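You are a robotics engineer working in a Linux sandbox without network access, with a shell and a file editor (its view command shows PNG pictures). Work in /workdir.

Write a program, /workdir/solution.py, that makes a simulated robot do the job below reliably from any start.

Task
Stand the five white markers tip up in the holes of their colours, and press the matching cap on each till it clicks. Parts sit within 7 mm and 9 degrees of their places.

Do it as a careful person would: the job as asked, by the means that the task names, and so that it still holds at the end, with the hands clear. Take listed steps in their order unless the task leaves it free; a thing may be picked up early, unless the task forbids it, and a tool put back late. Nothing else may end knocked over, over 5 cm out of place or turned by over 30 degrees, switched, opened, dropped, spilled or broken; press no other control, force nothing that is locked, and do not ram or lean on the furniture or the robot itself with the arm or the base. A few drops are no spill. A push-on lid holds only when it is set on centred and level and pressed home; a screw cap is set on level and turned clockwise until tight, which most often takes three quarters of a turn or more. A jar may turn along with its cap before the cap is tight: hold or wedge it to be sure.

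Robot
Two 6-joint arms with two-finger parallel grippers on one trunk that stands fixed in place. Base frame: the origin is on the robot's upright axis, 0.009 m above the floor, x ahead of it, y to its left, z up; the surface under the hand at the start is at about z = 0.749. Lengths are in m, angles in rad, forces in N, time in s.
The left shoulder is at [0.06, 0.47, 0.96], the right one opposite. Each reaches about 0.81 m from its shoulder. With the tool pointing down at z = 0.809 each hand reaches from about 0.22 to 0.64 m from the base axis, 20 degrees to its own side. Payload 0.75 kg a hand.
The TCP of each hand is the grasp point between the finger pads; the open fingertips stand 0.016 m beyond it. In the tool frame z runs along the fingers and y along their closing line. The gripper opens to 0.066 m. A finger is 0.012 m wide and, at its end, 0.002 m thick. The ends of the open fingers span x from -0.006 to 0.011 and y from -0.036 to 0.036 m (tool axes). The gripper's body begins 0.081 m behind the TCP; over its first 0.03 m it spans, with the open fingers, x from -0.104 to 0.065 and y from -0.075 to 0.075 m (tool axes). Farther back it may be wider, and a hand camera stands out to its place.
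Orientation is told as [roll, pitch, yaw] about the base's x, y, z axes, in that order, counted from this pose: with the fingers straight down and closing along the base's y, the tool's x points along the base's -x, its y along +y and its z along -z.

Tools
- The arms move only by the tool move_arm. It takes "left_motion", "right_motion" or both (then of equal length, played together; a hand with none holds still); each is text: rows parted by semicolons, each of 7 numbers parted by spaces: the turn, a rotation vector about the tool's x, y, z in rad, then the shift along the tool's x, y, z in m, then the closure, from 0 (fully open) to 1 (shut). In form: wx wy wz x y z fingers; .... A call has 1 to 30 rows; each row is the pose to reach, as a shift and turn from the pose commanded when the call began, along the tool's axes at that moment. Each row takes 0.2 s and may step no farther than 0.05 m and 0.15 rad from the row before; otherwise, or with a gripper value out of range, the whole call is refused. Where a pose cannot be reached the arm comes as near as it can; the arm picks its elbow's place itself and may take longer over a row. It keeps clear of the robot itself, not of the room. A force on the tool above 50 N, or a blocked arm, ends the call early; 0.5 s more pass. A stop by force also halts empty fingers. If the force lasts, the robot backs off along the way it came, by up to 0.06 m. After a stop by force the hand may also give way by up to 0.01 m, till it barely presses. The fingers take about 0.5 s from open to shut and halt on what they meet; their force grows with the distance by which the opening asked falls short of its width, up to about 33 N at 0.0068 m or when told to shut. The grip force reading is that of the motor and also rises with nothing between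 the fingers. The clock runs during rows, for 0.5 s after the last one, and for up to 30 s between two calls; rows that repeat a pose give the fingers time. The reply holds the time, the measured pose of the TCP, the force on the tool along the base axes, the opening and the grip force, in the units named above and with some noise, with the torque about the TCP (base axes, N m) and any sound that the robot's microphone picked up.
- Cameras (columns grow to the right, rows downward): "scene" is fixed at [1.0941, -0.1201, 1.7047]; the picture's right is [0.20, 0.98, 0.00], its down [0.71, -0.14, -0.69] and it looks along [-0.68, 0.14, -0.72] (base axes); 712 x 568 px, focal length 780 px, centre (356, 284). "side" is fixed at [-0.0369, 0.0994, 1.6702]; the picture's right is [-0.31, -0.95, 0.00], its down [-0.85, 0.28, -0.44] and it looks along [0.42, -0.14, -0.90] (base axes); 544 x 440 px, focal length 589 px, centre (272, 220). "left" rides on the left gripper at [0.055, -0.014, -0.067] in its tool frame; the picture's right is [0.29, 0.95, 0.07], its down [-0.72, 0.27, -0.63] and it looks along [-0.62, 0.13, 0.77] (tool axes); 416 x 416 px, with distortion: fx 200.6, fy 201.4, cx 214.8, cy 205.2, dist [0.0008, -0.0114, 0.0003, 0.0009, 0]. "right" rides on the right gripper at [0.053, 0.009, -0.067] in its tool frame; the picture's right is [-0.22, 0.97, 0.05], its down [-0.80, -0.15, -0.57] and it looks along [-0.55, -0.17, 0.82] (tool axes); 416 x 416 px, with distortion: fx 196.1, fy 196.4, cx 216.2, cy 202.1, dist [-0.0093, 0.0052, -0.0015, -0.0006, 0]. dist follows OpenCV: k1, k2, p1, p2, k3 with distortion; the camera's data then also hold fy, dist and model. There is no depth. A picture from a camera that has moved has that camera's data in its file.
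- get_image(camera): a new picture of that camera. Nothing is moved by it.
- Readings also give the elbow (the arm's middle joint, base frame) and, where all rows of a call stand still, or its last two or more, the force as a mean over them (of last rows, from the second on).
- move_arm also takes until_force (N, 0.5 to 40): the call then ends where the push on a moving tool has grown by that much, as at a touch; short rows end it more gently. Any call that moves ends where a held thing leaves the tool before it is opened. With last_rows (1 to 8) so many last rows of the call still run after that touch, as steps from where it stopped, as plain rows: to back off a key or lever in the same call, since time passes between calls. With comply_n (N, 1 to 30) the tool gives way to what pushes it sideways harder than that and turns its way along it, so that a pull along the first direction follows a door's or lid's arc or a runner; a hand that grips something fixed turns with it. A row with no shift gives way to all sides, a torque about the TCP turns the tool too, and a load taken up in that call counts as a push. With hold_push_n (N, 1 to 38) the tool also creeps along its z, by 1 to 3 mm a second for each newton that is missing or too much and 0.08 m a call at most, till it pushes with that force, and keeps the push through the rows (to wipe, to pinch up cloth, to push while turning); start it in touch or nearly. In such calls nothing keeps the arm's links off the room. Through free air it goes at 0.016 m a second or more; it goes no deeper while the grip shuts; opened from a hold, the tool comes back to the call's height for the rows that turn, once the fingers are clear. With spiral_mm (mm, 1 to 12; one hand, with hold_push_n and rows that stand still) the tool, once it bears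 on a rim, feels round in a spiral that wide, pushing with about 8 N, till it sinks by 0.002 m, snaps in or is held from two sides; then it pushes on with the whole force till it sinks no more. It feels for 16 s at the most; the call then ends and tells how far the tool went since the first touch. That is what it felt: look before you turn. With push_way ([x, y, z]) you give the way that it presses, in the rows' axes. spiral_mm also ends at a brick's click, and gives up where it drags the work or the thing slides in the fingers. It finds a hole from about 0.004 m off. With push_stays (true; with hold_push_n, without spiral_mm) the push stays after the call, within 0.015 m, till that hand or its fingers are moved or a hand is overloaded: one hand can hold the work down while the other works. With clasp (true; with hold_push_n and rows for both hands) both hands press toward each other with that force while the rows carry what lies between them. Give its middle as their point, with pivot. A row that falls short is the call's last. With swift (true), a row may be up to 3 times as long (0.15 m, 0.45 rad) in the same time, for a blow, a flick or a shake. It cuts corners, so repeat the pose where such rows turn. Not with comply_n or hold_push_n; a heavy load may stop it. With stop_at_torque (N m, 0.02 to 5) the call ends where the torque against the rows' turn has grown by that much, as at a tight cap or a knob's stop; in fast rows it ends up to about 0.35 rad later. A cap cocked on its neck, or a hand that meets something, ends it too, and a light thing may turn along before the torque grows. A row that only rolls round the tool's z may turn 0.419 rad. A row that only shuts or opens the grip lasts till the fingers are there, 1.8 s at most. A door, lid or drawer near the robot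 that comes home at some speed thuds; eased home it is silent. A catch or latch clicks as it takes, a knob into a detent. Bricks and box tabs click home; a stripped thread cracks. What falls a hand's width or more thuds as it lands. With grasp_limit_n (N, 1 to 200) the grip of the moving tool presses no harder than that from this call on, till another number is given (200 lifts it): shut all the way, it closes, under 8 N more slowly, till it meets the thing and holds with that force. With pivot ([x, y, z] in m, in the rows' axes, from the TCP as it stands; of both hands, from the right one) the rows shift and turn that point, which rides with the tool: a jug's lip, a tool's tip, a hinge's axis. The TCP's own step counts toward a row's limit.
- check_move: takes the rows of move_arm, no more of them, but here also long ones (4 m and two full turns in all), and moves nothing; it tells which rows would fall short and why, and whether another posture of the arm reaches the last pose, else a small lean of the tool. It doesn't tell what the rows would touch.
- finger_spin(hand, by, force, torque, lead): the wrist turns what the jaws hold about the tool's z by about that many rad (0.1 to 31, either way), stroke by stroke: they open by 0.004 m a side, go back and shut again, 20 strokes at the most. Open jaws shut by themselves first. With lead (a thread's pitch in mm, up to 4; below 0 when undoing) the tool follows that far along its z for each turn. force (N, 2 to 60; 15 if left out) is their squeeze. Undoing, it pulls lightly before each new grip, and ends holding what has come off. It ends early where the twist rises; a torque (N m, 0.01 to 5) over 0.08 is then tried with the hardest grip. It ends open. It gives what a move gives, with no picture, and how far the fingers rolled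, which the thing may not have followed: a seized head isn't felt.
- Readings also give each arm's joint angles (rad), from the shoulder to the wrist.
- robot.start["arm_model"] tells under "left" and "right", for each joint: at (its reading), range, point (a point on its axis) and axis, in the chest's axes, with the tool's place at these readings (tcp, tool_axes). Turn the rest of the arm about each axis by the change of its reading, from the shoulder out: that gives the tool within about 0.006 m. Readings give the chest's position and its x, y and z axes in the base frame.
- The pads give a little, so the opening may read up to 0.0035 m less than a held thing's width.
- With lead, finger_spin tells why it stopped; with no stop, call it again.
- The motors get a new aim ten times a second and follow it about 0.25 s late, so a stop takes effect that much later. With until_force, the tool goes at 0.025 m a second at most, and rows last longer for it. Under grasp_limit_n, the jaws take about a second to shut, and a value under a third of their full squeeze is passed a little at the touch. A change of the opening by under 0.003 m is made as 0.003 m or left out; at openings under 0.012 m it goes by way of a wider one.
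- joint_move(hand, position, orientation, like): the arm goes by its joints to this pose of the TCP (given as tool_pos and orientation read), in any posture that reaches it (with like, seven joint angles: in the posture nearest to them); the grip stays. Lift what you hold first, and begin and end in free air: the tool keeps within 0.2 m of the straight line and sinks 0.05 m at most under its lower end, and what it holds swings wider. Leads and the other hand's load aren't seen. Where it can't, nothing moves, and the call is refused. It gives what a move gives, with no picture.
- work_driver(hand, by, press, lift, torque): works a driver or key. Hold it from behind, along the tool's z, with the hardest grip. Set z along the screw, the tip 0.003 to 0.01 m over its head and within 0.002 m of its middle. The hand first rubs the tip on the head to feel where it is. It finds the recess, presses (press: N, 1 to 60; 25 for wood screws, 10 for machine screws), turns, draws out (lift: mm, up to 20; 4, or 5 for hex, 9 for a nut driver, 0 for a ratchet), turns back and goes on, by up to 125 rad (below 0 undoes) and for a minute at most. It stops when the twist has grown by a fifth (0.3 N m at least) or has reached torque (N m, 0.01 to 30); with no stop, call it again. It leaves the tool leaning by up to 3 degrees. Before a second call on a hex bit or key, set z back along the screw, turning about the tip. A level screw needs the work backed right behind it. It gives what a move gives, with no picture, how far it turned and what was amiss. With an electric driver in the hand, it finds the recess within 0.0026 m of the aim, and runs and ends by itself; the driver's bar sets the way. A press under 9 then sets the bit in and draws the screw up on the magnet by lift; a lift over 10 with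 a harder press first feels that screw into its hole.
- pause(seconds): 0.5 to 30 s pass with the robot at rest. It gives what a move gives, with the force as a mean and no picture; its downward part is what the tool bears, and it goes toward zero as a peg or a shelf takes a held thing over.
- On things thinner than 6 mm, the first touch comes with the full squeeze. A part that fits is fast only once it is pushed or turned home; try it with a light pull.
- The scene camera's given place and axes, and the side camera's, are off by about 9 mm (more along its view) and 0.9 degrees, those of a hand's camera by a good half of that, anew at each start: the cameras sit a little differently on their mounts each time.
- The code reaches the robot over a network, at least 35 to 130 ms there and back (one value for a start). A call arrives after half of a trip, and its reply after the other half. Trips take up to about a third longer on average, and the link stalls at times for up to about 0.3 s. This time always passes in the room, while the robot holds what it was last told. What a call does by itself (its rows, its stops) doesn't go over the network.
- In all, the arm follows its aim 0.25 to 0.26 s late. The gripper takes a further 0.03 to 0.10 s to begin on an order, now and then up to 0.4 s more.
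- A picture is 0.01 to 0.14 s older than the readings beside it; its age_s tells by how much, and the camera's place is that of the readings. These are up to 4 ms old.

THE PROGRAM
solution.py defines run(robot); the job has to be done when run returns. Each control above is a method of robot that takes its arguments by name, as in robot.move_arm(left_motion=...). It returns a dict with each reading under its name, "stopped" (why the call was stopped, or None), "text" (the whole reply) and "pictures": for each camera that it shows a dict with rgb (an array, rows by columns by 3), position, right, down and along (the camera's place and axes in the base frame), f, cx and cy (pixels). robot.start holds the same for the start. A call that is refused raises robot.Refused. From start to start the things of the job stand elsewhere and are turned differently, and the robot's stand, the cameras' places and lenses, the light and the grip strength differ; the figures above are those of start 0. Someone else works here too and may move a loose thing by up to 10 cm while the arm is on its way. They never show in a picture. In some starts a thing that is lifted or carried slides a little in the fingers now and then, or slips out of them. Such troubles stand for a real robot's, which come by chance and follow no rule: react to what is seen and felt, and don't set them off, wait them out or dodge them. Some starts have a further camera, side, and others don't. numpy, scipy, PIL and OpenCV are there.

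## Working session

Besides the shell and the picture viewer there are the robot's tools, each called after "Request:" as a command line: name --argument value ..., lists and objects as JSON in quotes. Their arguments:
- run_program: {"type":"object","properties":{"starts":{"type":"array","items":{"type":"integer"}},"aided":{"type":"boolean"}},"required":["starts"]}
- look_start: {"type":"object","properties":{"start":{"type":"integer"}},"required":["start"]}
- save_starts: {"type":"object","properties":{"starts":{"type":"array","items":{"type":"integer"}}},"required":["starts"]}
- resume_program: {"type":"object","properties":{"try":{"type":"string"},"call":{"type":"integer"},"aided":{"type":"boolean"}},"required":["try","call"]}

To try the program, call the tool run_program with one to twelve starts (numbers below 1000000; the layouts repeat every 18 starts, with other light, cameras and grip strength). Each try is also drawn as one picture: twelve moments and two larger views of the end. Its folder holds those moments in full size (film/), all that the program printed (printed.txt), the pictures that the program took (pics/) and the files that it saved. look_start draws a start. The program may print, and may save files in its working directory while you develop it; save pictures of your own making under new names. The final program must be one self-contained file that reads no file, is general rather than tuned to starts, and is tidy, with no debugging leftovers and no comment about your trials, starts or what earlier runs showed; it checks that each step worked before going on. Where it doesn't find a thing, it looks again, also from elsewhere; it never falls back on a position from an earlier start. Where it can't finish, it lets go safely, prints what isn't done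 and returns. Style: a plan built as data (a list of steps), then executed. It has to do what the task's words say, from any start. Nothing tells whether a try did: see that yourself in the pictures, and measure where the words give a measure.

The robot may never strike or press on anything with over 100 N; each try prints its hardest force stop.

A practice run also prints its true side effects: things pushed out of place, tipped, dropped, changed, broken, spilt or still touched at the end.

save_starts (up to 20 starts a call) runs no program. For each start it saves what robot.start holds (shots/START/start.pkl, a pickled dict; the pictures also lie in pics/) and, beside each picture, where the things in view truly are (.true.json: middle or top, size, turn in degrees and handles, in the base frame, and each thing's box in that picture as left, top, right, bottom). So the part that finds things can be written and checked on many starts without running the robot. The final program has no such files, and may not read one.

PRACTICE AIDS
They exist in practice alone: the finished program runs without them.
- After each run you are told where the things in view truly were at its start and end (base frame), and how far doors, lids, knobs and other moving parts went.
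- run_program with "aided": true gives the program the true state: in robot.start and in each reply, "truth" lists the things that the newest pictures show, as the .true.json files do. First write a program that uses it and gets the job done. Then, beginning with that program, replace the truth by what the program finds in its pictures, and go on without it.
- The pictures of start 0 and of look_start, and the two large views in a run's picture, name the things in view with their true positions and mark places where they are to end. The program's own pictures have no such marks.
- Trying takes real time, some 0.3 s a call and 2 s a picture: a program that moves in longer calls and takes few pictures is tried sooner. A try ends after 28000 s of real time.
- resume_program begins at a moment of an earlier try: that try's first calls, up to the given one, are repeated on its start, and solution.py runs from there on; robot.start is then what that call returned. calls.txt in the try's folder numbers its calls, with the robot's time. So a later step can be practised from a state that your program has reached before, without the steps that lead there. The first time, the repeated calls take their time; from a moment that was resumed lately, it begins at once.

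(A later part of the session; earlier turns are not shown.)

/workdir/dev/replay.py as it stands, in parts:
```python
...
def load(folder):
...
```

```bash
cd /workdir && cat src/k_handle.py src/l_run.py; cat dev/build.py dev/rec.py dev/m1.py dev/rep.py dev/replay.py dev/ed.py dev/mo.py
```

```text
# ---------------------------------------------------------------- handling a part

SLID = np.array([0.01, 0.3, 0.01, 0.005, 0.0005, 0.003])
KEPT = np.array([0.004, 0.003, 0.004, 0.002, 0.0003, 0.0002])
SWIVELS = np.linspace(-0.9, 0.9, 7)
THINNEST_GRIP = 0.008


def between_pads(grasp):
    """The pose into which closing fingers push a part that lies across them."""
    axis = unit(grasp[:3, 2] * (1, 0, 1))
    return frame(np.c_[np.cross(Y, axis), Y, axis], grasp[:3, 3] * (1, 0, 1))


def take(world, part, arm, hold):
    """Pick up a lying part, looking at it again from above and from close by."""
    make_way_for(world, arm)
    arm.opening = hold.opening + 0.02
    travel(world, arm, arm.joints_for(shifted(pick_pose(world, part.pose, hold), HOVER * Z)))
    for rise, tolerance in ((0.018, 0.002), (0.001, 0.0012)):
        picture = world.look(arm.side)
        pose = refit(world, part, part.pose, [picture], (12, 8, 4, 2, 2))
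        trace('take', part.name, (pose[:3, 3] - part.pose[:3, 3]) * 1e3, match(part.patches, pose, world.scale, picture))
        draw(picture, part, pose, world)
        if not confirming(world, part, pose, [picture]):
            part.state = 'lost'
            raise StepFailed(f'the {part.name} is no longer where it was')
        part.pose, arm.opening = pose, hold.opening
        if part.kind == 'cap' and mouth_evidence(world, part, [picture]) < -4:
            part.pose = reversed_cap(world, pose)
            raise StepFailed(f'the {part.name} lies the other way round')
        arm.settle(shifted(pick_pose(world, pose, hold), rise * Z), tolerance)
    arm.set_fingers(0)
    if arm.width < THINNEST_GRIP:
        part.state = 'lost'
        raise StepFailed(f'the fingers missed the {part.name}')
    grasp = inverse(arm.tool) @ part.pose
    trace('gripped', arm.width, arm.force, carry(grasp, hold.at * world.scale * Z) * 1e3, grasp[:3, 3] * 1e3, grasp[:3, 2] * 57.3)
    arm.load, arm.hold, part.state = part, hold, 'held'
    arm.grasp = grasp if hold.opening == ENDWISE else between_pads(grasp)
    arm.glide(shifted(arm.tool, HOVER * Z), STEADY)
    check_load(world, arm, [world.look(arm.side)])


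def check_load(world, arm, pictures):
    """See that the part is still held, and how it sits in the fingers. The hand's picture comes first."""
    part = arm.load
    if arm.width < THINNEST_GRIP:
        raise StepFailed(f'the {part.name} has slipped out')
    own, *others = (seen_from(picture, inverse(arm.tool) @ picture.pose) for picture in pictures)
    mask_fingers(own, arm.camera_in_tool, [np.sign(arm.camera_in_tool[1, 3])])
    pinch = frame(at=carry(arm.grasp, arm.hold.at * Z))

    def fitted(turn, spread, reaches):
        start = pinch @ frame(rot(turn * Y)) @ inverse(pinch) @ arm.grasp
        grasp = fit_pose(part.patches, start, world.scale, [own], pinch, spread, reaches)
        return match(part.patches, grasp, world.scale, own) or 0, grasp

    kept = fitted(0, KEPT, (4, 2, 2))
    slid = max((fitted(turn, SLID, (24, 16, 12, 8, 4, 2, 2)) for turn in ([0] if kept[0] > 0.5 else SWIVELS)),
               key=lambda fit: fit[0])
    ends = np.outer((0, LENGTH[part.kind]), Z)
    shift = norm(own.project(carry(slid[1], ends)) - own.project(carry(kept[1], ends))).max()
    arm.grasp = slid[1] if shift > 3.5 and slid[0] > max(0.45, kept[0] + 0.1) else kept[1]
    if others:
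        arm.grasp = fit_pose(part.patches, arm.grasp, world.scale, [own, *others], pinch, SLID / 5, (3, 2, 2))
    trace('load', arm.width, *[np.r_[g[:3, 3] * 1e3, np.degrees(np.arcsin(g[2, 2]))] for g in (kept[1], slid[1], arm.grasp)], [float(kept[0]), float(slid[0])], shift)
    draw(own, part, arm.grasp, world)


def let_go(arm, opening, state):
    arm.set_fingers(opening)
    arm.load.state, arm.load = state, None


def lay_down(world, arm, pose):
    """Lay the held part on the table, at about this pose."""
    part, tool = arm.load, pick_pose(world, pose, arm.hold._replace(roll=0))
    balls = spine(world, part, tool @ arm.grasp)
    tool = shifted(tool, max(0, world.table - (balls[:, 2] - balls[:, 3]).min()) * Z)
    travel(world, arm, arm.joints_for(shifted(tool, HOVER / 2 * Z)))
    arm.settle(shifted(tool, 0.005 * Z), 0.002)
    arm.glide(tool)
    part.pose = world.resting(part, arm.tool @ arm.grasp)
    let_go(arm, arm.hold.opening, 'lying' if arm.width > THINNEST_GRIP else 'lost')
    arm.glide(shifted(tool, HOVER * Z), STEADY)


def lay_ready(world, part, standing=()):
    """See to it that a part lies where an arm can take it to its hole. Returns that arm and hold."""
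    keep_track(world)
    options = working_options(world, part)
    for last_try in (False, False, True):
        if part.state == 'lost':
            search(world, part)
        balls = obstacles(world, [part], standing)
        worth, arm, hold = best_pick(world, options, part.pose, balls)
        move = None if worth > EASY or last_try else plan_relocation(world, part, options, balls, max(0, 1.5 * worth))
        trace('plan', part.name, worth, arm.side, tuple(hold), list(options.values()), move and (move[0].side, tuple(move[1]), move[2][:3, 3] * 1e3))
        if move is None:
            break
        arm, hold, pose = move
        take(world, part, arm, hold)
        lay_down(world, arm, pose)
    if worth <= 0:
        raise StepFailed(f'no arm can take the {part.name} to its hole')
    return arm, hold


def bring(world, part, height):
    """Fetch a part and hold it upright, a little back from that height over its hole.

    Returns the arm, the yaw of its approach, and the hole as that arm has to aim at it.
    """
    arm, hold = lay_ready(world, part)
    take(world, part, arm, hold)
    worth, yaw = best_approach(world, arm, part, arm.grasp)
    if worth < -0.5:
        raise StepFailed(f'the {part.name} sits badly in the fingers')
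    expected = world.hole(part.colour)
    travel(world, arm, arm.joints_for(drawn_back(upright_pose(arm.grasp, expected + height * Z, yaw), STAND_OFF)))
    picture, others = world.look(arm.side), world.overview()
    check_stand(world, others)
    hole = world.hole(part.colour)
    if norm(hole - expected) > 0.01:
        raise StepFailed('the stand has been moved')
    return arm, yaw, picture, others


def along(arm, entrance, height, yaw):
    """Where the tool holds its part on the z of this frame, with the lower end at that height."""
    return upright_pose(arm.grasp, carry(entrance, height * Z), yaw, entrance[:3, 2])


def poise(world, arm, entrance, yaw):
    """Hold the part just above where it is to go in, and check on it. Returns the picture."""
    arm.settle(along(arm, entrance, 0.008, yaw), 0.002)
    picture = world.look(arm.side)
    check_load(world, arm, [picture])
    return picture


def dips_in(arm, entrance, yaw, tolerance):
    """Lower the part a little way, too little to push hard on a rim. Returns whether it went in.

    Only the shoulder moves for this, so that friction keeps the other joints exactly where they are.
    """
    entering = arm.joints_for(along(arm, entrance, -0.001, yaw))
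    down = np.eye(6)[1] / norm(entrance[:2, 3] - arm.shoulder[:2])
    arm.settle(arm.tool_at(entering - 0.004 * down), tolerance)
    arm.move([arm.joints + (0.007 - depth_in(arm, entrance)) * down], CREEPING)
    trace('probe', ((arm.tool @ arm.grasp)[:3, 3] - entrance[:3, 3]) @ rot(yaw * Z) * 1e3, arm.force)
    return depth_in(arm, entrance) > 0.0035


def depth_in(arm, entrance):
    return entrance[2, 3] - (arm.tool @ arm.grasp)[2, 3]


def hole_seen(world, colour, picture):
    """Where a hole is by a hand's own picture, which makes up for what the calibration leaves."""
    stand = world.stand
    pose = fit_pose(stand.patches, stand.pose, world.scale, [picture], frame(at=world.hole(colour)),
                    (0.005, 0.005, 0.02, 0.004, 0.004, 0.002), (8, 4, 2, 2))
    hole = carry(pose, stand.holes[colour] * world.scale)
    trace('hole', (hole - world.hole(colour)) * 1e3, match(stand.patches, pose, world.scale, picture))
    if (match(stand.patches, pose, world.scale, picture) or 0) < 0.4:
        raise StepFailed(f'the {colour} hole is not where it was')
    return hole


def standing_pose(world, marker, pictures, otherwise=None):
    """How a marker stands in its hole, if these pictures show it there."""
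    pose = frame(marker.pose[:3, :3], world.hole(marker.colour) - HOLE_DEPTH * world.scale * Z)
    pose = fit_pose(marker.patches[1:], pose, world.scale, pictures, pose,
                    (0.05, 0.05, 0.3, 0.001, 0.001, 0.003), (20, 12, 8, 4, 2, 2))
    matches = [match(marker.patches[1:], pose, world.scale, picture) or 0 for picture in pictures]
    trace('lean', (pose[:3, 3] - world.hole(marker.colour)) * 1e3, pose[:3, 2] * 57.3, matches)
    draw(pictures[-1], marker, pose, world)
    return pose if max(matches) > 0.5 and angle_between(pose[:3, 2], Z) < 0.17 else otherwise


# ---------------------------------------------------------------- the steps of the job

PROBES = np.array([(0, 0, 0), (-1, 0, 0), (1, 0, 0), (0, 1.5, 0), (0, -1.5, 0), (-2, 0, 0), (2, 0, 0),
                   (-3.5, 0, 0), (3.5, 0, 0)]) / 1000


def keep_in_reach(world, part):
    """Move a part away from the stand if the standing markers would bar the hands from it."""
    if part.state == 'lost':
        search(world, part)
    balls = np.vstack([obstacles(world, world.parts), pillars(world, COLOURS)])
    ways = [best_pick(world, working_options(world, part), part.pose, balls)]
    if ways[0][0] < EASY and max(way[0] for way in ways + ways_to_move(world, part, balls)) < EASY:
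        lay_ready(world, part, COLOURS)


def stand_marker(world, marker):
    colour = marker.colour
    arm, yaw, picture, others = bring(world, marker, 0.01)
    hole = hole_seen(world, colour, picture)
    check_load(world, arm, [picture] + [seen_from(other, shifted(other.pose, hole - world.hole(colour))) for other in others])
    for probe in PROBES:
        entrance = frame(at=hole + rot(yaw * Z) @ probe)
        poise(world, arm, entrance, yaw)
        if dips_in(arm, entrance, yaw, 0.0008):
            break
    else:
        arm.glide(along(arm, entrance, 0.015, yaw))
        raise StepFailed(f'the {marker.name} does not go into its hole')
    balls = obstacles(world)
    tools = [along(arm, entrance, -depth, yaw) for depth in np.linspace(0.034, 0.019, 6)]
    arm.glide(next((tool for tool in tools if ease(world, arm, [tool], balls, LOOSE) > 0.2), tools[-1]))
    trace('down', depth_in(arm, entrance) * 1e3, arm.force)
    if depth_in(arm, entrance) < 0.014:
        arm.glide(along(arm, entrance, 0.015, yaw))
        raise StepFailed(f'the {marker.name} jams in its hole')
    marker.pose = arm.tool @ arm.grasp
    let_go(arm, LOOSE, 'placed')
    arm.glide(drawn_back(arm.tool, STAND_OFF), STEADY)
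    arm.set_fingers(ENDWISE)
    if standing_pose(world, marker, [world.look(arm.side)]) is None:
        marker.state = 'lost'
        raise StepFailed(f'the {marker.name} does not stand in its hole')


def put_cap_on(world, cap):
    """Lower a cap over the tip of its marker and let it slide down. The open fingers stay round it."""
    marker = world.markers[cap.colour]
    if marker.state != 'placed':
        raise StepFailed(f'the {marker.name} does not stand')
    length = LENGTH['marker'] * world.scale
    arm, yaw, picture, others = bring(world, cap, length - HOLE_DEPTH + 0.01)
    check_load(world, arm, [picture])
    pictures, arm.clicked = [picture], False
    marker.pose = standing_pose(world, marker, pictures, marker.pose)
    for probe in 2 * PROBES[:7]:
        pictures.append(poise(world, arm, marker.pose @ frame(at=length * Z), yaw))
        pose = standing_pose(world, marker, pictures[-2:])
        if pose is None:
            raise StepFailed(f'the {marker.name} was not seen in its hole')
        marker.pose, tip = pose, shifted(pose @ frame(at=length * Z), rot(yaw * Z) @ probe)
        if dips_in(arm, tip, yaw, 0.0012):
            arm.glide(along(arm, tip, -0.023, yaw), CREEPING)
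            break
    trace('over', depth_in(arm, tip) * 1e3, arm.force)
    if depth_in(arm, tip) < 0.013:
        arm.glide(along(arm, tip, 0.015, yaw))
        raise StepFailed(f'the {cap.name} does not go over the tip')
    cap.pose, cap.approach = arm.tool @ arm.grasp, (arm, arm.grasp, yaw)
    let_go(arm, LOOSE, 'placed')


def neck_is_covered(world, marker, picture):
    """Whether the cap has come down far enough to hide a standing marker's white neck."""
    axis = carry(marker.pose, np.outer(SHOULDER + np.linspace(0.005, 0.008, 4), Z) * world.scale)
    toward = unit((picture.eye - axis[0]) * (1, 1, 0))
    points = np.vstack([axis + HALF_WIDTH * toward + side * np.cross(Z, toward) for side in (-0.003, 0, 0.003)])
    trace('covered', np.mean(sample(picture.labels, picture.project(points)) > 0))
    return np.mean(sample(picture.labels, picture.project(points)) > 0) > 0.6


def press_down(arm, farthest):
    """Push straight down, harder and harder, until it clicks or the hand has sunk that far."""
    start, correction = arm.tool, np.zeros(6)
    arm.way = np.sign(arm.joints_for(shifted(start, -0.005 * Z)) - arm.joints).astype(int)
    for force in range(4, HARDEST_PRESS + 1, 4):
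        sunk = start[2, 3] - arm.tool[2, 3]
        if arm.clicked or norm(arm.force) > HARDEST_PRESS or sunk > farthest:
            break
        goal = arm.joints_for(shifted(start, -sunk * Z))
        correction += 0.6 * (goal - arm.joints)
        arm.play([goal - arm.sag(goal) + arm.way * FRICTION + arm.give(goal, -force * Z) + correction] * 2)
        trace('press', force, (arm.tool[:3, 3] - start[:3, 3]) * 1e3, arm.force)
    arm.glide(arm.tool)


def press_on_top(world, arm, marker, yaw):
    """Press on a cap with the flank of the shut fingers, which does not depend on how well the pads grip."""
    top = carry(marker.pose, (SHOULDER + LENGTH['cap']) * world.scale * Z)
    arm.glide(upright_pose(FLANK, top + 0.018 * Z, yaw))
    arm.set_fingers(0)
    arm.settle(upright_pose(FLANK, top + 0.005 * Z, yaw), 0.0015)
    arm.glide(upright_pose(FLANK, top, yaw), CREEPING)
    press_down(arm, 0.012)
    arm.glide(upright_pose(FLANK, top + 0.015 * Z, yaw))


def press_cap(world, cap):
    """Pinch and release a cap until it has dropped past the step in the marker's neck, then press it home."""
    marker, (arm, grasp, yaw) = world.markers[cap.colour], cap.approach
    tool = upright_pose(grasp, carry(marker.pose, (SHOULDER * world.scale + 0.002) * Z), yaw)
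    if norm(tool[:3, 3] - arm.tool[:3, 3]) > 0.025:
        make_way_for(world, arm)
        arm.opening, arm.clicked = LOOSE, False
        travel(world, arm, arm.joints_for(drawn_back(tool, STAND_OFF)))
    for nudge in 2 * PROBES[:7]:
        arm.settle(shifted(tool, rot(yaw * Z) @ nudge), 0.0015)
        covered = neck_is_covered(world, marker, world.look(arm.side))
        arm.set_fingers(0)
        if arm.width < THINNEST_GRIP:
            cap.state = 'lost'
            raise StepFailed(f'the {cap.name} has come off')
        if covered:
            press_down(arm, 0.006)
        arm.set_fingers(LOOSE)
        if covered:
            break
    if not arm.clicked:
        press_on_top(world, arm, marker, yaw)
    cap.state = 'home' if arm.clicked else 'placed'
    arm.glide(drawn_back(arm.tool, STAND_OFF), STEADY)
    if cap.state != 'home':
        raise StepFailed(f'the {cap.name} does not click')


def withdraw(world, arm):
    """Back out of a tight spot by the freest straight way."""
    balls, tool = obstacles(world), arm.tool
    if headroom(world, arm, arm.joints, balls) > 0.012:
        return
    ways = [unit(up * Z - back * tool[:3, 2]) for up, back in ((1, 0), (0, 1), (1, 1))]

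    def freedom(way):
        postures = [arm.joints_for(shifted(tool, distance * way)) for distance in (0.01, 0.025, 0.05)]
        return sum(headroom(world, arm, joints, balls) + min(0, arm.room(joints)) for joints in postures)

    arm.glide(shifted(tool, 0.05 * max(ways, key=freedom)))


def recover(world):
    """After a failed step: get the hands free, and lay back what they still hold."""
    for arm in world.arms:
        if arm.load and arm.width < THINNEST_GRIP:
            let_go(arm, NARROW, 'lost')
        if not arm.load and arm.opening < LOOSE:
            arm.set_fingers(max(LOOSE, arm.width + 0.006))
        withdraw(world, arm)
        if arm.load:
            balls, level = obstacles(world), arm.hold._replace(roll=0)
            places = (pose for pose in itertools.chain([arm.load.pose], free_places(world, arm.load))
                      if ease_of_pick(world, arm, pose, level, balls) > EASY)
            lay_down(world, arm, next(places, arm.load.pose))
# ---------------------------------------------------------------- the plan

# A step is due once or, if it names states, whenever its part is in one of them.
Step = namedtuple('Step', 'stage task action parts due')
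MOST_TRIES = 6


def build_plan(world):
    """The job as a list of steps; the holes that are hardest to get at between other markers come first."""
    colours = sorted(COLOURS, key=lambda colour: max(working_options(world, world.markers[colour], COLOURS).values()))
    markers, caps = ([parts[colour] for colour in colours] for parts in (world.markers, world.caps))
    plan = [Step(1, f'keep the {part.name} within reach', keep_in_reach, (part,), ()) for part in markers[1:] + caps]
    plan += [Step(2, f'stand the {marker.name} in its hole', stand_marker, (marker,), ASTRAY) for marker in markers]
    for cap in caps:
        plan += [Step(3, f'put the {cap.name} on', put_cap_on, (cap,), ASTRAY),
                 Step(3, f'press the {cap.name} till it clicks', press_cap, (cap,), ('placed',))]
    return plan


def attempt(world, task, action, *parts):
    try:
        action(world, *parts)
    except (StepFailed, world.robot.Refused) as trouble:
        print(f'Trying to {task}: {trouble}.')
        trace('FAILED', task, trouble)
        return False
    return True


def execute(world, plan):
    """Work through the stages in order. A step that fails twice waits for the rest of its stage."""
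    tries, passed = Counter(), set()
    while due := [step for step in plan if tries[step] < MOST_TRIES
                  and (step.parts[0].state in step.due if step.due else step not in passed)]:
        step = min(due, key=lambda step: (step.stage, tries[step] // 2))
        tries[step] += 1
        trace('STEP', step.task)
        if attempt(world, step.task, step.action, *step.parts):
            passed.add(step)
        elif not any(attempt(world, 'get the hands free', recover) for _ in range(3)):
            break


def clear_hand(world, arm):
    """Set down what the hand still holds, right below it, and bring the arm to rest."""
    if arm.load:
        balls = spine(world, arm.load, arm.tool @ arm.grasp)
        lift = (balls[:, 2] - balls[:, 3]).min() - world.table
        try:
            arm.glide(shifted(arm.tool, -lift * Z))
        finally:
            let_go(arm, NARROW, 'lost')
    withdraw(world, arm)
    park(world, arm)


def run(robot):
    world = World(robot)
    execute(world, [Step(0, 'survey the table', survey, (), ())])
    if world.calibrated:
        execute(world, build_plan(world))
    for arm in world.arms:
        attempt(world, f'take the {arm.side} hand clear', clear_hand, arm)
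    left = [part.name for part in world.parts if part.state != ('home' if part.kind == 'cap' else 'placed')]
    print(f'Not in place: {", ".join(left)}.' if left else 'All five markers stand in their holes, capped.')
import glob,sys
s='\n\n'.join(open(f).read() for f in sorted(glob.glob('/workdir/src/*.py')))
open('/workdir/dev/sol.py','w').write(s)
if len(sys.argv)>1:
    if sys.argv[1]!='final': s+=''.join('\n\n'+open('/workdir/dev/'+f+'.py').read() for f in sys.argv[1:])
    open('/workdir/solution.py','w').write(s)
import pickle as _pk, time as _time


class Recorder:
    def __init__(s, robot):
        s.r = robot; s.start = robot.start; s.Refused = robot.Refused
        s.f = open('rec.pkl', 'wb'); _pk.dump(robot.start, s.f); s.n = 0; s.last = robot.start

    def __getattr__(s, name):
        def call(**kw):
            rep = getattr(s.r, name)(**kw); s.n += 1
            lean = dict(rep); lean['pictures'] = {c: {k: v for k, v in p.items() if k != 'rgb'} for c, p in rep.get('pictures', {}).items()}
            _pk.dump((name, kw, lean), s.f); s.f.flush()
            if 'time' in rep: s.last = rep
            return rep
        return call


np.set_printoptions(precision=1, suppress=True, linewidth=250, legacy='1.25')
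_LOG = {}


def trace(*a):
    if 'f' not in _LOG: _LOG['f'] = open('trace.txt', 'w')
    print(getattr(_LOG.get('r'), 'n', ''), *[f'{v:.3f}' if isinstance(v, float) else ([round(float(x), 2) if isinstance(x, float) else x for x in v] if isinstance(v, list) else v) for v in a], file=_LOG['f'], flush=True)


def draw(picture, thing, pose, world):
    im = cv2.resize(np.clip(picture.rgb[..., ::-1] * 190, 0, 255).astype(np.uint8), None, fx=2, fy=2)
    for c in cv2.findContours(picture.hidden, cv2.RETR_LIST, cv2.CHAIN_APPROX_SIMPLE)[0]: cv2.polylines(im, [c * 2], True, (0, 160, 160))
    for patch, _ in thing.patches:
        b = picture.outline(carry(pose, patch.points * world.scale), patch)
        if b is not None:
            for u in picture.project(b[0]): cv2.circle(im, tuple(int(round(v * 2 + .5)) for v in u), 1, (255, 255, 0), -1)
    cv2.imwrite(f"d{getattr(_LOG.get('r'), 'n', 0):04d}_{thing.name.replace(' ', '_')}.jpg", im)


def trace_heard(reply):
    for l in reply['text'].split('\n'):
        if 'heard' in l: trace('HEARD', l)
_run = run


def run(robot):
    _LOG['r'] = Recorder(robot)
    _run(_LOG['r'])
import re,glob,sys,numpy as np
np.set_printoptions(precision=1,suppress=True)
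for f in sorted(glob.glob(f'/workdir/runs/{sys.argv[1]}*/trace.txt')):
    L=open(f).read().split('\n');print('==',f.split('/')[-2]);probes=[];snaps=[];cov=[];fmax=0;low=[];cal=[];downs=[]
    for i,l in enumerate(L):
        t=l.split()
        if len(t)<2: continue
        v=lambda:[np.array(x.replace(',',' ').replace('None','nan').split(),float) for x in re.findall(r'\[(.*?)\]',l)]
        if t[1]=='STEP':
            step=' '.join(t[2:6])
            if t[2] in('stand','put'): probes.append(0)
        if t[1]=='calibrated': cal.append(t[3])
        if t[1]=='probe': probes[-1]+=1
        if t[1] in('probe','gripped','over','down'):
            F=np.linalg.norm(v()[0 if t[1]=='gripped' else -1])
            if F>14: low.append(f'{t[0]}{t[1]}F{F:.0f}')
        if t[1]=='down': downs.append(round(float(t[2])))
        if t[1]=='load':
            a=v()
            if a[3][1]-a[3][0]>.1 and float(t[-1])>2.5: print('  slid',t[0],step,a[1]-a[0],a[3],t[-1])
            if max(a[3])<.6: low.append(f'{t[0]}load{max(a[3])}')
        if t[1]=='lean' and max(v()[2])<.7: low.append(f'{t[0]}lean{max(v()[2])}')
        if t[1] in('take','hole') and t[-1]!='None' and .3<float(t[-1])<.72: low.append(f'{t[0]}{t[1]}{t[-1][:4]}')
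        if t[1]=='identify' and len(v()[0]) and .4<max(v()[0])<.68: low.append(f'{t[0]}id{t[2][0]}{t[3][0]}{max(v()[0])}')
        if t[1]=='covered': cov.append(t[2][:3])
        if t[1]=='HEARD':
            n=L[i+1].split()
            if n[1]=='press' and 'snap' in l: snaps.append(int(n[2]))
            else: print('  ',l,step)
        if t[1]=='FAILED' or t[1]=='moved' and np.linalg.norm(v()[0])>10: print('  ',l[:170])
    print('   cal',*cal,'probes',''.join(map(str,probes)),'down',*downs,'snaps',*snaps,'cov',*cov,'|',*low)
import sys,pickle,glob,os; sys.path.insert(0,'/workdir/dev')
import sol
from sol import *
np.set_printoptions(precision=1,suppress=True,linewidth=220,legacy='1.25')
def load(folder):
    f=open(folder+'/rec.pkl','rb');S=pickle.load(f);L=[]
    while True:
        try: L.append(pickle.load(f))
        except Exception: break
    pics=sorted((p for p in glob.glob(folder+'/pics/*.png') if not os.path.basename(p).startswith('000')),key=lambda p:int(os.path.basename(p).split('_')[0]))
    for e,p in zip([e for e in L if e[0]=='get_image'],pics):
        assert e[1]['camera'] in p;e[2]['file']=p
    return S,L
class Replay:
    class Refused(Exception): pass
    def __init__(s,folder): s.start,s.L=load(folder);s.n=0
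    def reply(s,i):
        name,kw,r=s.L[i]
        if name=='get_image':
            c=kw['camera'];r=dict(r);r['pictures']={c:dict(r['pictures'][c],rgb=cv2.imread(r['file'])[...,::-1].copy())}
        return r
    def get_image(s,camera):
        while s.L[s.n][0]!='get_image' or s.L[s.n][1]['camera']!=camera: s.n+=1
        s.n+=1;return s.reply(s.n-1)
    def move_arm(s,**kw):
        if s.L[s.n][0]=='move_arm': s.n+=1
        return next(e[2] for e in s.L[s.n-1::-1] if e[0]=='move_arm')
def at(w,n):
    """state after call n (1-based); returns the picture if that call was one"""
    r=w.robot;last=next(e[2] for e in r.L[n-1::-1] if e[0]=='move_arm')
    for a in w.arms: a.read(last)
    r.n=n-1
    if r.L[n-1][0]=='get_image': return w.look(r.L[n-1][1]['camera'])
def surveyed(folder):
    r=Replay(folder);w=World(r);N=int(next(l for l in open(folder+'/trace.txt') if 'identify' in l).split()[0])
    P=[p for p in (at(w,n) for n in range(1,N+1)) if p]
    for a in w.arms:
        Q=[p for p in P if p.camera==a.side];a.camera_in_tool=locate_fingers(a,Q)
        for p in Q: mask_fingers(p,a.camera_in_tool)
    w.calibrate(P);return w,P
sol.trace=lambda *a:None
sol.draw=lambda *a:None
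sol.trace_heard=lambda *a:None
def sub(f,a,b):
    f='/workdir/'+f;s=open(f).read();assert a in s,(f,a);open(f,'w').write(s.replace(a,b))
def cut(f,a,b,new):
    f='/workdir/'+f;s=open(f).read();i=s.index(a);j=s.index(b,i) if b else len(s);open(f,'w').write(s[:i]+new+s[j:])
import sys,cv2,numpy as np
# mo.py cols scale files...
cols=int(sys.argv[1]);sc=float(sys.argv[2]);ims=[]
for f in sys.argv[3:]:
    im=cv2.imread(f);im=cv2.resize(im,None,fx=sc,fy=sc,interpolation=cv2.INTER_CUBIC if sc>1 else cv2.INTER_AREA)
    if ims: im=cv2.resize(im,ims[0].shape[1::-1])
    cv2.putText(im,f.split('/')[-1][:-4],(3,14),0,.45,(0,255,255),1);ims.append(im)
while len(ims)%cols: ims.append(ims[0]*0)
cv2.imwrite('/workdir/dev/v.png',np.vstack([np.hstack(ims[i:i+cols]) for i in range(0,len(ims),cols)]))
```

```bash
cd /workdir && python dev/rep.py 013; sed -n 1,400p runs/013_start116/trace.txt | awk '$1>=235 && $1<=375' | cut -c1-220; ls runs/013_start116 | head -150 | tr '\n' ' '
```

```text
== 013_start110
   97 FAILED stand the orange marker in its hole the orange marker is no longer where it was
   141 FAILED stand the green marker in its hole the left arm fell short (out of reach)
   147 FAILED stand the green marker in its hole the left arm fell short (out of reach)
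   221 FAILED stand the green marker in its hole the left arm fell short (out of reach)
   228 FAILED stand the green marker in its hole the left arm fell short (out of reach)
   233 FAILED stand the green marker in its hole the left arm fell short (out of reach)
  slid 243 stand the green marker [ 0.6 -0.2 -1.7 -1.7] [0.5 0.9] 6.937
   cal 11 9 probes 1010011000111211 down 35 32 34 34 32 snaps 12 8 12 12 16 cov 1.0 1.0 1.0 1.0 1.0 | 78load0.59 218idbc0.46 227take0.71 260hole0.70 263load0.47 349take0.61
== 013_start113
   270 FAILED put the red cap on the red cap is no longer where it was
   cal 12 12 probes 11121011111 down 33 31 34 36 28 snaps 12 12 12 12 12 cov 1.0 1.0 1.0 1.0 1.0 | 256load0.57 422load0.59 455lean0.68
== 013_start115
  slid 389 put the blue cap [ 0.5  0.3  0.  -7.1] [0.4 0.6] 4.551
   cal 12 12 probes 2121111121 down 32 34 33 35 34 snaps 16 16 20 16 8 cov 1.0 1.0 1.0 1.0 1.0 | 209hole0.68 236hole0.44 346load0.59 387grippedF20 389load0.56 441take0.61
== 013_start116
   268 FAILED put the red cap on the red cap lies the other way round
   274 FAILED put the red cap on the red cap lies the other way round
   314 FAILED put the green cap on the green cap lies the other way round
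   357 HEARD heard: thud put the green cap
   358 HEARD heard: thud press the green cap
   360 FAILED press the green cap till it clicks the green cap has come off
   465 FAILED put the red cap on the red cap lies the other way round
   473 FAILED put the red cap on the red cap lies the other way round
   500 FAILED put the green cap on the green cap was not found
   526 FAILED put the green cap on the green cap was not found
  slid 549 put the red cap [ 3.   0.3 -0.8 -1.9] [0.6 0.8] 4.536
   597 FAILED put the green cap on the green cap was not found
   623 FAILED put the green cap on the green cap was not found
   cal 10 11 probes 2115100106110000100 down 34 36 34 34 34 snaps 16 16 16 16 cov 1.0 0.0 1.0 1.0 1.0 | 326load0.59 337load0.59 341load0.57 349load0.59 353lean0.55 483idgc0.46 542grippedF18 580idgc0.41
== 013_start117
  slid 233 stand the purple marker [-0.4  0.3  2.4 -0.5] [0.6 0.8] 3.049
   263 FAILED put the red cap on the right arm fell short (stopped in row 11 (right hand): the held thing left the tool; the commanded pose is now the measured one)
   338 FAILED put the orange cap on the orange cap does not go over the tip
   418 FAILED put the blue cap on the blue cap is no longer where it was
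   428 FAILED put the blue cap on the blue cap lies the other way round
   489 FAILED put the blue cap on the blue cap is no longer where it was
   501 FAILED put the blue cap on the blue cap is no longer where it was
   515 FAILED put the blue cap on the blue cap is no longer where it was
   525 FAILED put the blue cap on the blue cap lies the other way round
   cal 12 7 probes 11111021110010000 down 34 34 33 34 32 snaps 12 20 16 16 cov 1.0 1.0 1.0 1.0 | 337overF18 416take0.70 418take0.33 486take0.63 489take0.33 499take0.70 501take0.35 511take0.69 515take0.38
== 013_start120
  slid 107 stand the orange marker [ 0.6  0.1 -0.1 -1.2] [0.4 0.7] 4.082
  slid 120 stand the orange marker [-0.2  0.4 -1.1 -1.5] [0.7 0.8] 8.968
   274 moved orange cap [444.6 142.5   0. ]
   431 FAILED put the blue cap on the blue cap is no longer where it was
   444 FAILED put the blue cap on the blue cap lies the other way round
   cal 12 10 probes 181111110011 down 33 33 34 35 34 snaps 16 12 12 12 16 cov 1.0 1.0 1.0 1.0 1.0 | 92idbc0.42 107hole0.71 166probeF15 188idbc0.41 211load0.48 274idoc0.6 274idbc0.5 301idbc0.5 367idbc0.5 406load0.58 425idbc0.51 431take0.59 447idbc0.5 462load0.59 480idbc0.41
236 take purple marker [0.1 1.2 1. ] 0.892
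238 take purple marker [ 0.1 -0.9  0.2] 0.875
240 gripped 0.013 [-3.1 -0.7  2.4] [ 2.4 -0.7 11. ] [50.5 -0.6 32.9] [-52.1  -0.1 -23.8]
242 load 0.013 [ 49.9  -0.1  32.8 -24.5] [ 49.9  -0.   32.7 -24.5] [ 49.9  -0.1  32.8 -24.5] [0.93, 0.93] 0.199
246 stand [ 0.  -0.   0.1] [0.84, 0.84]
246 hole [-0.3  1.2 -0.5] 0.754
246 load 0.013 [ 50.   -0.   32.7 -24.5] [ 50.2   0.1  32.1 -24.2] [ 50.1   0.   32.5 -24.6] [0.9, 0.91] 0.351
249 load 0.013 [ 50.1  -0.   32.5 -24.6] [ 51.3   0.6  29.6 -22. ] [ 50.1  -0.   32.5 -24.6] [0.63, 0.72] 3.346
255 probe [-1.  -1.2 -5.5] [-0.3  0.8  1.2]
256 down 33.986 [-3.  -2.6  2. ]
260 lean [  0.    0.4 -39.4] [-0.1  0.2 57.3] [0.86]
260 STEP put the red cap on
262 stand [0.2 0.2 0.1] [0.8, 0.86]
262 plan red cap 0.270 right (0.019, 0.15, 0, 0, 0.024) [0.99, 0.84, 0.7, 1.0, 0.85, 0.72] ('left', (0.017, 0, 0, 0, 0.024), array([305.9,  90.4, 760.9]))
266 take red cap [-3.  -2.1 -0.7] 0.912
268 take red cap [-0.3  0.5 -1.2] 0.908
268 FAILED put the red cap on the red cap lies the other way round
269 STEP put the red cap on
271 stand [-0.   0.   0.1] [0.81, 0.85]
271 plan red cap 0.991 left (0.019, 0.42, 0, 0, 0.024) [0.99, 0.84, 0.7, 1.0, 0.85, 0.72] None
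274 take red cap [4.2 1.5 1. ] 1.000
274 FAILED put the red cap on the red cap lies the other way round
274 STEP put the orange cap on
276 stand [ 0.  -0.   0.1] [0.8, 0.85]
276 plan orange cap 0.722 right (0.019, 0.15, 0, 0, 0.024) [0.96, 0.75, 0.43, 1.0, 0.85, 0.72] None
279 take orange cap [-0.9  3.6 -0.1] 1.000
281 take orange cap [ 0.5 -0.4  0.8] 0.986
284 gripped 0.014 [0.1 0.2 2.3] [ 2.2  0.1 10.1] [21.4  0.  12.6] [-56.8   0.2  -7.4]
286 load 0.014 [21.8 -0.1 12.6 -7.4] [22.4  0.1 11.5 -7.7] [21.8 -0.1 12.6 -7.4] [1.0, 1.0] 0.598
291 stand [-0.   0.   0.1] [0.8, 0.71]
291 load 0.014 [22.3 -0.1 12.6 -7.4] [22.6  0.1 11.7 -6.9] [22.3 -0.1 12.6 -7.4] [0.82, 0.83] 0.210
291 lean [ -0.2  -0.9 -40. ] [-0.  -0.5 57.3] [0.89]
293 load 0.014 [22.2 -0.1 12.6 -7.4] [22.5  0.  11.9 -7.7] [22.2 -0.1 12.6 -7.4] [0.82, 0.8] 0.495
293 lean [ -0.5  -1.3 -40.1] [ 0.5 -0.4 57.3] [0.91, 0.93]
296 probe [-0.4  0.2 -5.6] [-0.7  0.1  1.6]
297 over 19.655 [-1.5 -3.7  3.7]
298 STEP press the orange cap till it clicks
300 covered 1.000
302 press 4 [ 0.7  1.5 -0.5] [-2.3 -2.8  7.1]
303 press 8 [ 0.6  1.6 -0.6] [0.  1.2 8.1]
304 press 12 [ 0.6  1.2 -0.7] [ 1.3  1.3 12. ]
305 HEARD heard: snap
305 press 16 [ 0.1  0.4 -1.6] [ 1.1  2.1 15.4]
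308 STEP put the green cap on
310 stand [0.  0.  0.1] [0.79, 0.86]
310 plan green cap -0.480 right (0.019, 0.15, 0, 0, 0.024) [-0.19, -0.17, -0.15, 1.0, 0.85, 0.72] ('right', (0.017, 0, 0, 0, 0.024), array([ 310.3, -211.6,  760.9]))
312 take green cap [0.1 2.  0. ] 0.946
314 take green cap [ 0.3 -1.2  0.5] 1.000
314 FAILED put the green cap on the green cap lies the other way round
315 STEP put the green cap on
317 stand [-0.   0.   0.1] [0.8, 0.61]
317 plan green cap 0.564 right (0.019, 0.15, 0, 0, 0.024) [-0.19, -0.17, -0.15, 1.0, 0.85, 0.72] None
320 take green cap [-1.2  1.6 -0.2] 0.981
322 take green cap [-1.1 -0.3 -0.8] 0.843
324 gripped 0.014 [ 0.1 -1.3 13. ] [ 2.2 -1.2 11.1] [21.2 -1.1 13.9] [-56.7  -0.1  -8.4]
326 load 0.014 [21.3 -0.4 13.9 -8.5] [21.5 -0.4 13.5 -9.2] [21.3 -0.4 13.9 -8.5] [0.59, 0.56] 0.666
331 stand [ 0.  -0.1  0.1] [0.8, 0.75]
331 load 0.014 [22.3 -0.5 13.9 -8.5] [ 23.1  -0.7  16.9 -20.2] [22.3 -0.5 13.9 -8.5] [0.68, 0.67] 3.587
331 lean [  0.1   0.8 -39.6] [-0.4 -0.1 57.3] [0.94]
333 load 0.014 [22.9 -0.7 13.9 -8.5] [ 23.1  -0.8  16.6 -18.1] [22.9 -0.7 13.9 -8.5] [0.67, 0.57] 2.483
333 lean [ -0.2   0.3 -38.9] [-1.7  0.3 57.3] [0.94, 0.74]
335 probe [-0.1  1.  -1. ] [-0.4  0.8  6.7]
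337 load 0.014 [22.9 -0.7 13.9 -8.5] [ 23.1  -0.8  16.7 -18.1] [22.9 -0.7 13.9 -8.5] [0.54, 0.59] 2.330
337 lean [  0.1   0.3 -40.8] [ 1.1 -0.5 57.3] [0.88, 0.88]
339 probe [1.  1.  1.1] [-1.1 -2.6  8.8]
341 load 0.014 [22.7 -0.7 13.9 -8.5] [ 22.7  -0.8  16.6 -16.8] [22.7 -0.7 13.9 -8.5] [0.57, 0.56] 2.005
341 lean [ -0.3   0.1 -40.7] [ 0.9 -0.6 57.3] [0.89, 0.9]
343 probe [1.8 0.6 0.8] [-1.  -2.1  9.8]
345 load 0.014 [22.7 -0.7 13.9 -8.5] [ 22.8  -0.8  16.3 -16.4] [22.7 -0.7 13.9 -8.5] [0.62, 0.56] 2.048
345 lean [ -0.2  -0.  -40.6] [ 0.5 -0.4 57.3] [0.82, 0.89]
347 probe [0.8 0.4 0.9] [-1.7 -1.8  7.2]
349 load 0.014 [22.9 -0.7 13.9 -8.5] [ 23.1  -0.8  17.3 -19.3] [22.9 -0.7 13.9 -8.5] [0.56, 0.59] 2.867
349 lean [ -0.2  -0.1 -40.2] [-0.2 -0.3 57.3] [0.75, 0.74]
351 probe [ 1.5 -0.7  0.5] [-0.7  0.3  7.9]
353 load 0.014 [22.9 -0.7 13.9 -8.5] [ 22.8  -0.8  16.9 -17.4] [22.9 -0.7 13.9 -8.5] [0.62, 0.62] 2.257
353 lean [ -0.4  -0.2 -39.3] [-1.2  0.  57.3] [0.55, 0.46]
355 probe [-1.7 -1.1 -5.5] [0.3 0.2 1.9]
356 over 19.682 [-1.7 -2.7  5.1]
357 HEARD heard: thud
357 STEP press the green cap till it clicks
358 HEARD heard: thud
359 covered 0.000
360 FAILED press the green cap till it clicks the green cap has come off
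362 STEP put the blue cap on
364 stand [-0.  -0.   0.1] [0.79, 0.85]
364 plan blue cap -1 left (0.019, 0.42, 0, 0, 0.024) [-0.7, -0.59, -0.51, 1.0, 0.85, 0.72] ('right', (0.017, -0.7, 0, 1.5707963267948966, 0.046), array([ 355.7, -196.7,  760.9]))
366 take blue cap [-3.   0.2  0.1] 1.000
369 take blue cap [1.1 0.1 0.5] 0.987
371 gripped 0.034 [-1.5  0.1  4.8] [ 2.5  0.2 12. ] [ 2.2 17.5 11.8] [  0.7 -57.3   0.6]
373 load 0.034 [ 2.6 17.3 11.8  0.6] [ 3.3 17.4 10.9  0.6] [ 2.6 17.3 11.8  0.6] [1.0, 0.99] 0.495
calls.txt d0070_red_marker.jpg d0075_red_marker.jpg d0080_red_marker.jpg d0085_red_marker.jpg d0088_red_marker.jpg d0092_red_marker.jpg d0101_red_marker.jpg d0105_orange_marker.jpg d0109_orange_marker.jpg d0114_orange_marker.jpg d0124_orange_marker.jpg d0127_orange_marker.jpg d0132_orange_marker.jpg d0136_orange_marker.jpg d0139_orange_marker.jpg d0146_orange_marker.jpg d0150_green_marker.jpg d0152_green_marker.jpg d0157_green_marker.jpg d0161_green_marker.jpg d0163_green_marker.jpg d0170_green_marker.jpg d0174_blue_marker.jpg d0176_blue_marker.jpg d0180_blue_marker.jpg d0184_blue_marker.jpg d0186_blue_marker.jpg d0192_blue_marker.jpg d0196_blue_marker.jpg d0200_blue_marker.jpg d0207_blue_marker.jpg d0215_blue_marker.jpg d0220_purple_marker.jpg d0222_purple_marker.jpg d0228_purple_marker.jpg d0236_purple_marker.jpg d0238_purple_marker.jpg d0242_purple_marker.jpg d0246_purple_marker.jpg d0249_purple_marker.jpg d0260_purple_marker.jpg d0266_red_cap.jpg d0268_red_cap.jpg d0274_red_cap.jpg d0279_orange_cap.jpg d0281_orange_cap.jpg d0286_orange_cap.jpg d0291_orange_cap.jpg d0291_orange_marker.jpg d0293_orange_cap.jpg d0293_orange_marker.jpg d0312_green_cap.jpg d0314_green_cap.jpg d0320_green_cap.jpg d0322_green_cap.jpg d0326_green_cap.jpg d0331_green_cap.jpg d0331_green_marker.jpg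 d0333_green_cap.jpg d0333_green_marker.jpg d0337_green_cap.jpg d0337_green_marker.jpg d0341_green_cap.jpg d0341_green_marker.jpg d0345_green_cap.jpg d0345_green_marker.jpg d0349_green_cap.jpg d0349_green_marker.jpg d0353_green_cap.jpg d0353_green_marker.jpg d0366_blue_cap.jpg d0369_blue_cap.jpg d0373_blue_cap.jpg d0380_blue_cap.jpg d0383_blue_cap.jpg d0388_blue_cap.jpg d0392_blue_cap.jpg d0392_blue_marker.jpg d0394_blue_cap.jpg d0394_blue_marker.jpg d0414_purple_cap.jpg d0416_purple_cap.jpg d0421_purple_cap.jpg d0429_purple_cap.jpg d0431_purple_cap.jpg d0437_purple_cap.jpg d0441_purple_cap.jpg d0441_purple_marker.jpg d0443_purple_cap.jpg d0443_purple_marker.jpg d0463_red_cap.jpg d0465_red_cap.jpg d0471_red_cap.jpg d0473_red_cap.jpg d0532_red_cap.jpg d0534_red_cap.jpg d0544_red_cap.jpg d0549_red_cap.jpg d0549_red_marker.jpg d0555_red_cap.jpg d0555_red_marker.jpg film film.png pics printed.txt rec.pkl solution.py trace.txt 
```

```bash
cd /workdir && rm -f dev/v.png; R=runs/013_start116; python dev/mo.py 4 0.55 $R/d0266_red_cap.jpg $R/d0268_red_cap.jpg $R/d0274_red_cap.jpg $R/d0312_green_cap.jpg $R/d0314_green_cap.jpg $R/d0322_green_cap.jpg $R/d0326_green_cap.jpg $R/d0333_green_cap.jpg
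```

```text
(no output)
```

View /workdir/dev/v.png

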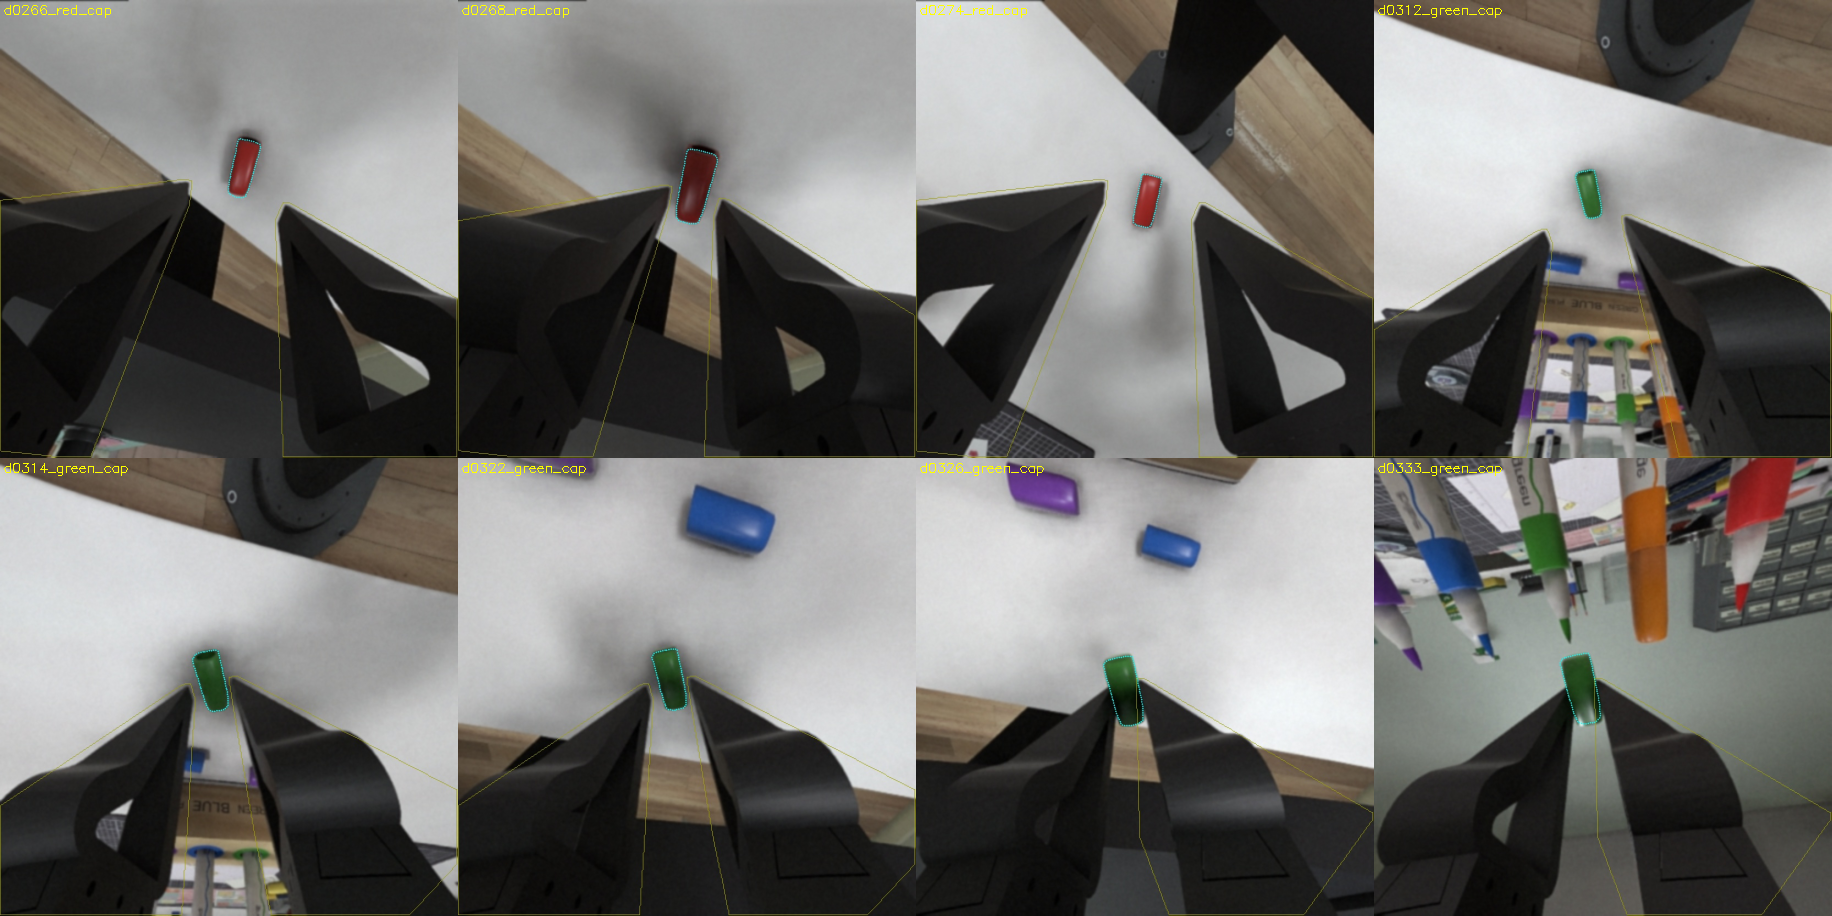

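```bash
cd /workdir && rm -f dev/v.png; R=runs/013_start117; python dev/mo.py 4 0.55 $R/d0416_blue_cap.jpg $R/d0418_blue_cap.jpg $R/d0428_blue_cap.jpg $R/d0489_blue_cap.jpg runs/013_start120/d0431_blue_cap.jpg runs/013_start120/d0444_blue_cap.jpg runs/013_start110/d0349*.jpg runs/013_start115/d0441*.jpg; cat dev/t_mouth.py; ls shots | tr '\n' ' '; python - <<'E'
import json
print(json.dumps(json.load(open('/workdir/shots/0/pics/000_scene.true.json')))[:1500])
E
```

```text
from replay import *
tiles={1:[],-1:[]};V={1:[],-1:[]}
for f in sys.argv[1:]:
    w,P=surveyed('/workdir/runs/'+f);identify(w,w.parts,P);T={t['name']:t for t in w.robot.start['truth']}
    for c,cap in w.caps.items():
        if c+' marker cap' not in T: continue
        pose=cap.pose;ok=np.cos(heading(pose[:3,2])-np.radians(T[c+' marker cap']['yaw']))>0
        if not ok: pose=reversed_cap(w,pose);print('WRONG',f,c)
        for p in confirming(w,cap,pose,P):
            for sg,end in((1,pose),(-1,reversed_cap(w,pose))):
                s=p.eye-end[:3,3];size=-unit(s)@end[:3,2]*.011*p.lens[0,0]/norm(s)
                if size>3.5 and p.shows(p.project(end[None,:3,3])).all():
                    d=shade(w,np.zeros(3),end,[p]).max()/shade(w,SPOT+.017*Z,end,[p]).max();V[sg].append((round(size,1),round(float(d),2)))
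                    u=p.project(end[:3,3]);t=cv2.resize(cv2.getRectSubPix(np.clip(p.rgb[...,::-1]*230,0,255).astype(np.uint8),(32,32),tuple(map(float,u))),None,fx=3,fy=3)
                    cv2.putText(t,'%.1f %.2f'%(size,d),(1,12),0,.45,(0,0,0));tiles[sg].append(t)
for k in V: print(k,sorted(V[k]))
rows=[]
for k in tiles:
    t=tiles[k][:32];t+=[t[0]*0]*(32-len(t));rows+=[np.hstack(t[:16]),np.hstack(t[16:])]
cv2.imwrite('/workdir/dev/v.png',np.vstack(rows))
0 1 10 11 12 13 14 15 16 17 18 19 2 20 21 22 23 24 25 26 27 28 29 3 30 31 32 33 34 35 36 37 38 39 4 40 41 42 43 44 45 46 47 48 49 5 50 51 52 53 54 55 56 57 58 59 6 7 8 9 {"time_s": 0.0, "things": [{"name": "marker stand", "centre": [0.422, 0.051, 0.773], "size": [0.208, 0.059, 0.047], "yaw": -91.0, "tilt": 0, "foot_top_z": [0.749, 0.796], "box": [296, 353, 442, 421]}, {"name": "red brush marker", "centre": [0.396, 0.196, 0.757], "size": [0.015, 0.015, 0.128], "yaw": 95.0, "tilt": 90, "foot_top_z": [0.749, 0.764], "box": [442, 335, 477, 400]}, {"name": "orange brush marker", "centre": [0.375, -0.184, 0.757], "size": [0.015, 0.015, 0.128], "yaw": 72.0, "tilt": 90, "foot_top_z": [0.749, 0.764], "box": [192, 358, 218, 430]}, {"name": "green brush marker", "centre": [0.348, 0.244, 0.757], "size": [0.015, 0.015, 0.128], "yaw": -75.0, "tilt": 90, "foot_top_z": [0.749, 0.764], "box": [453, 307, 499, 365]}, {"name": "blue brush marker", "centre": [0.322, 0.007, 0.757], "size": [0.015, 0.015, 0.128], "yaw": 23.0, "tilt": 90, "foot_top_z": [0.749, 0.764], "box": [291, 329, 361, 369]}, {"name": "purple brush marker", "centre": [0.416, -0.089, 0.757], "size": [0.015, 0.015, 0.128], "yaw": 90.0, "tilt": 90, "foot_top_z": [0.749, 0.764], "box": [267, 370, 285, 443]}, {"name": "red marker cap", "centre": [0.489, -0.133, 0.757], "size":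 [0.015, 0.015, 0.035], "yaw": -6.0, "tilt": 90, "foot_top_z": [0.749, 0.764], "box": [244, 437, 255, 464]}, {"name": "orange marker cap", "centre": [0.338, 0.281, 0.757], "size": [0.015, 0.015, 0.035], "yaw": 30.0, "tilt": 90, "foot_top_z": [0.749, 0.764], "box": [486, 319, 508, 339]}, {"name": "green marker cap", "centre": [0
```

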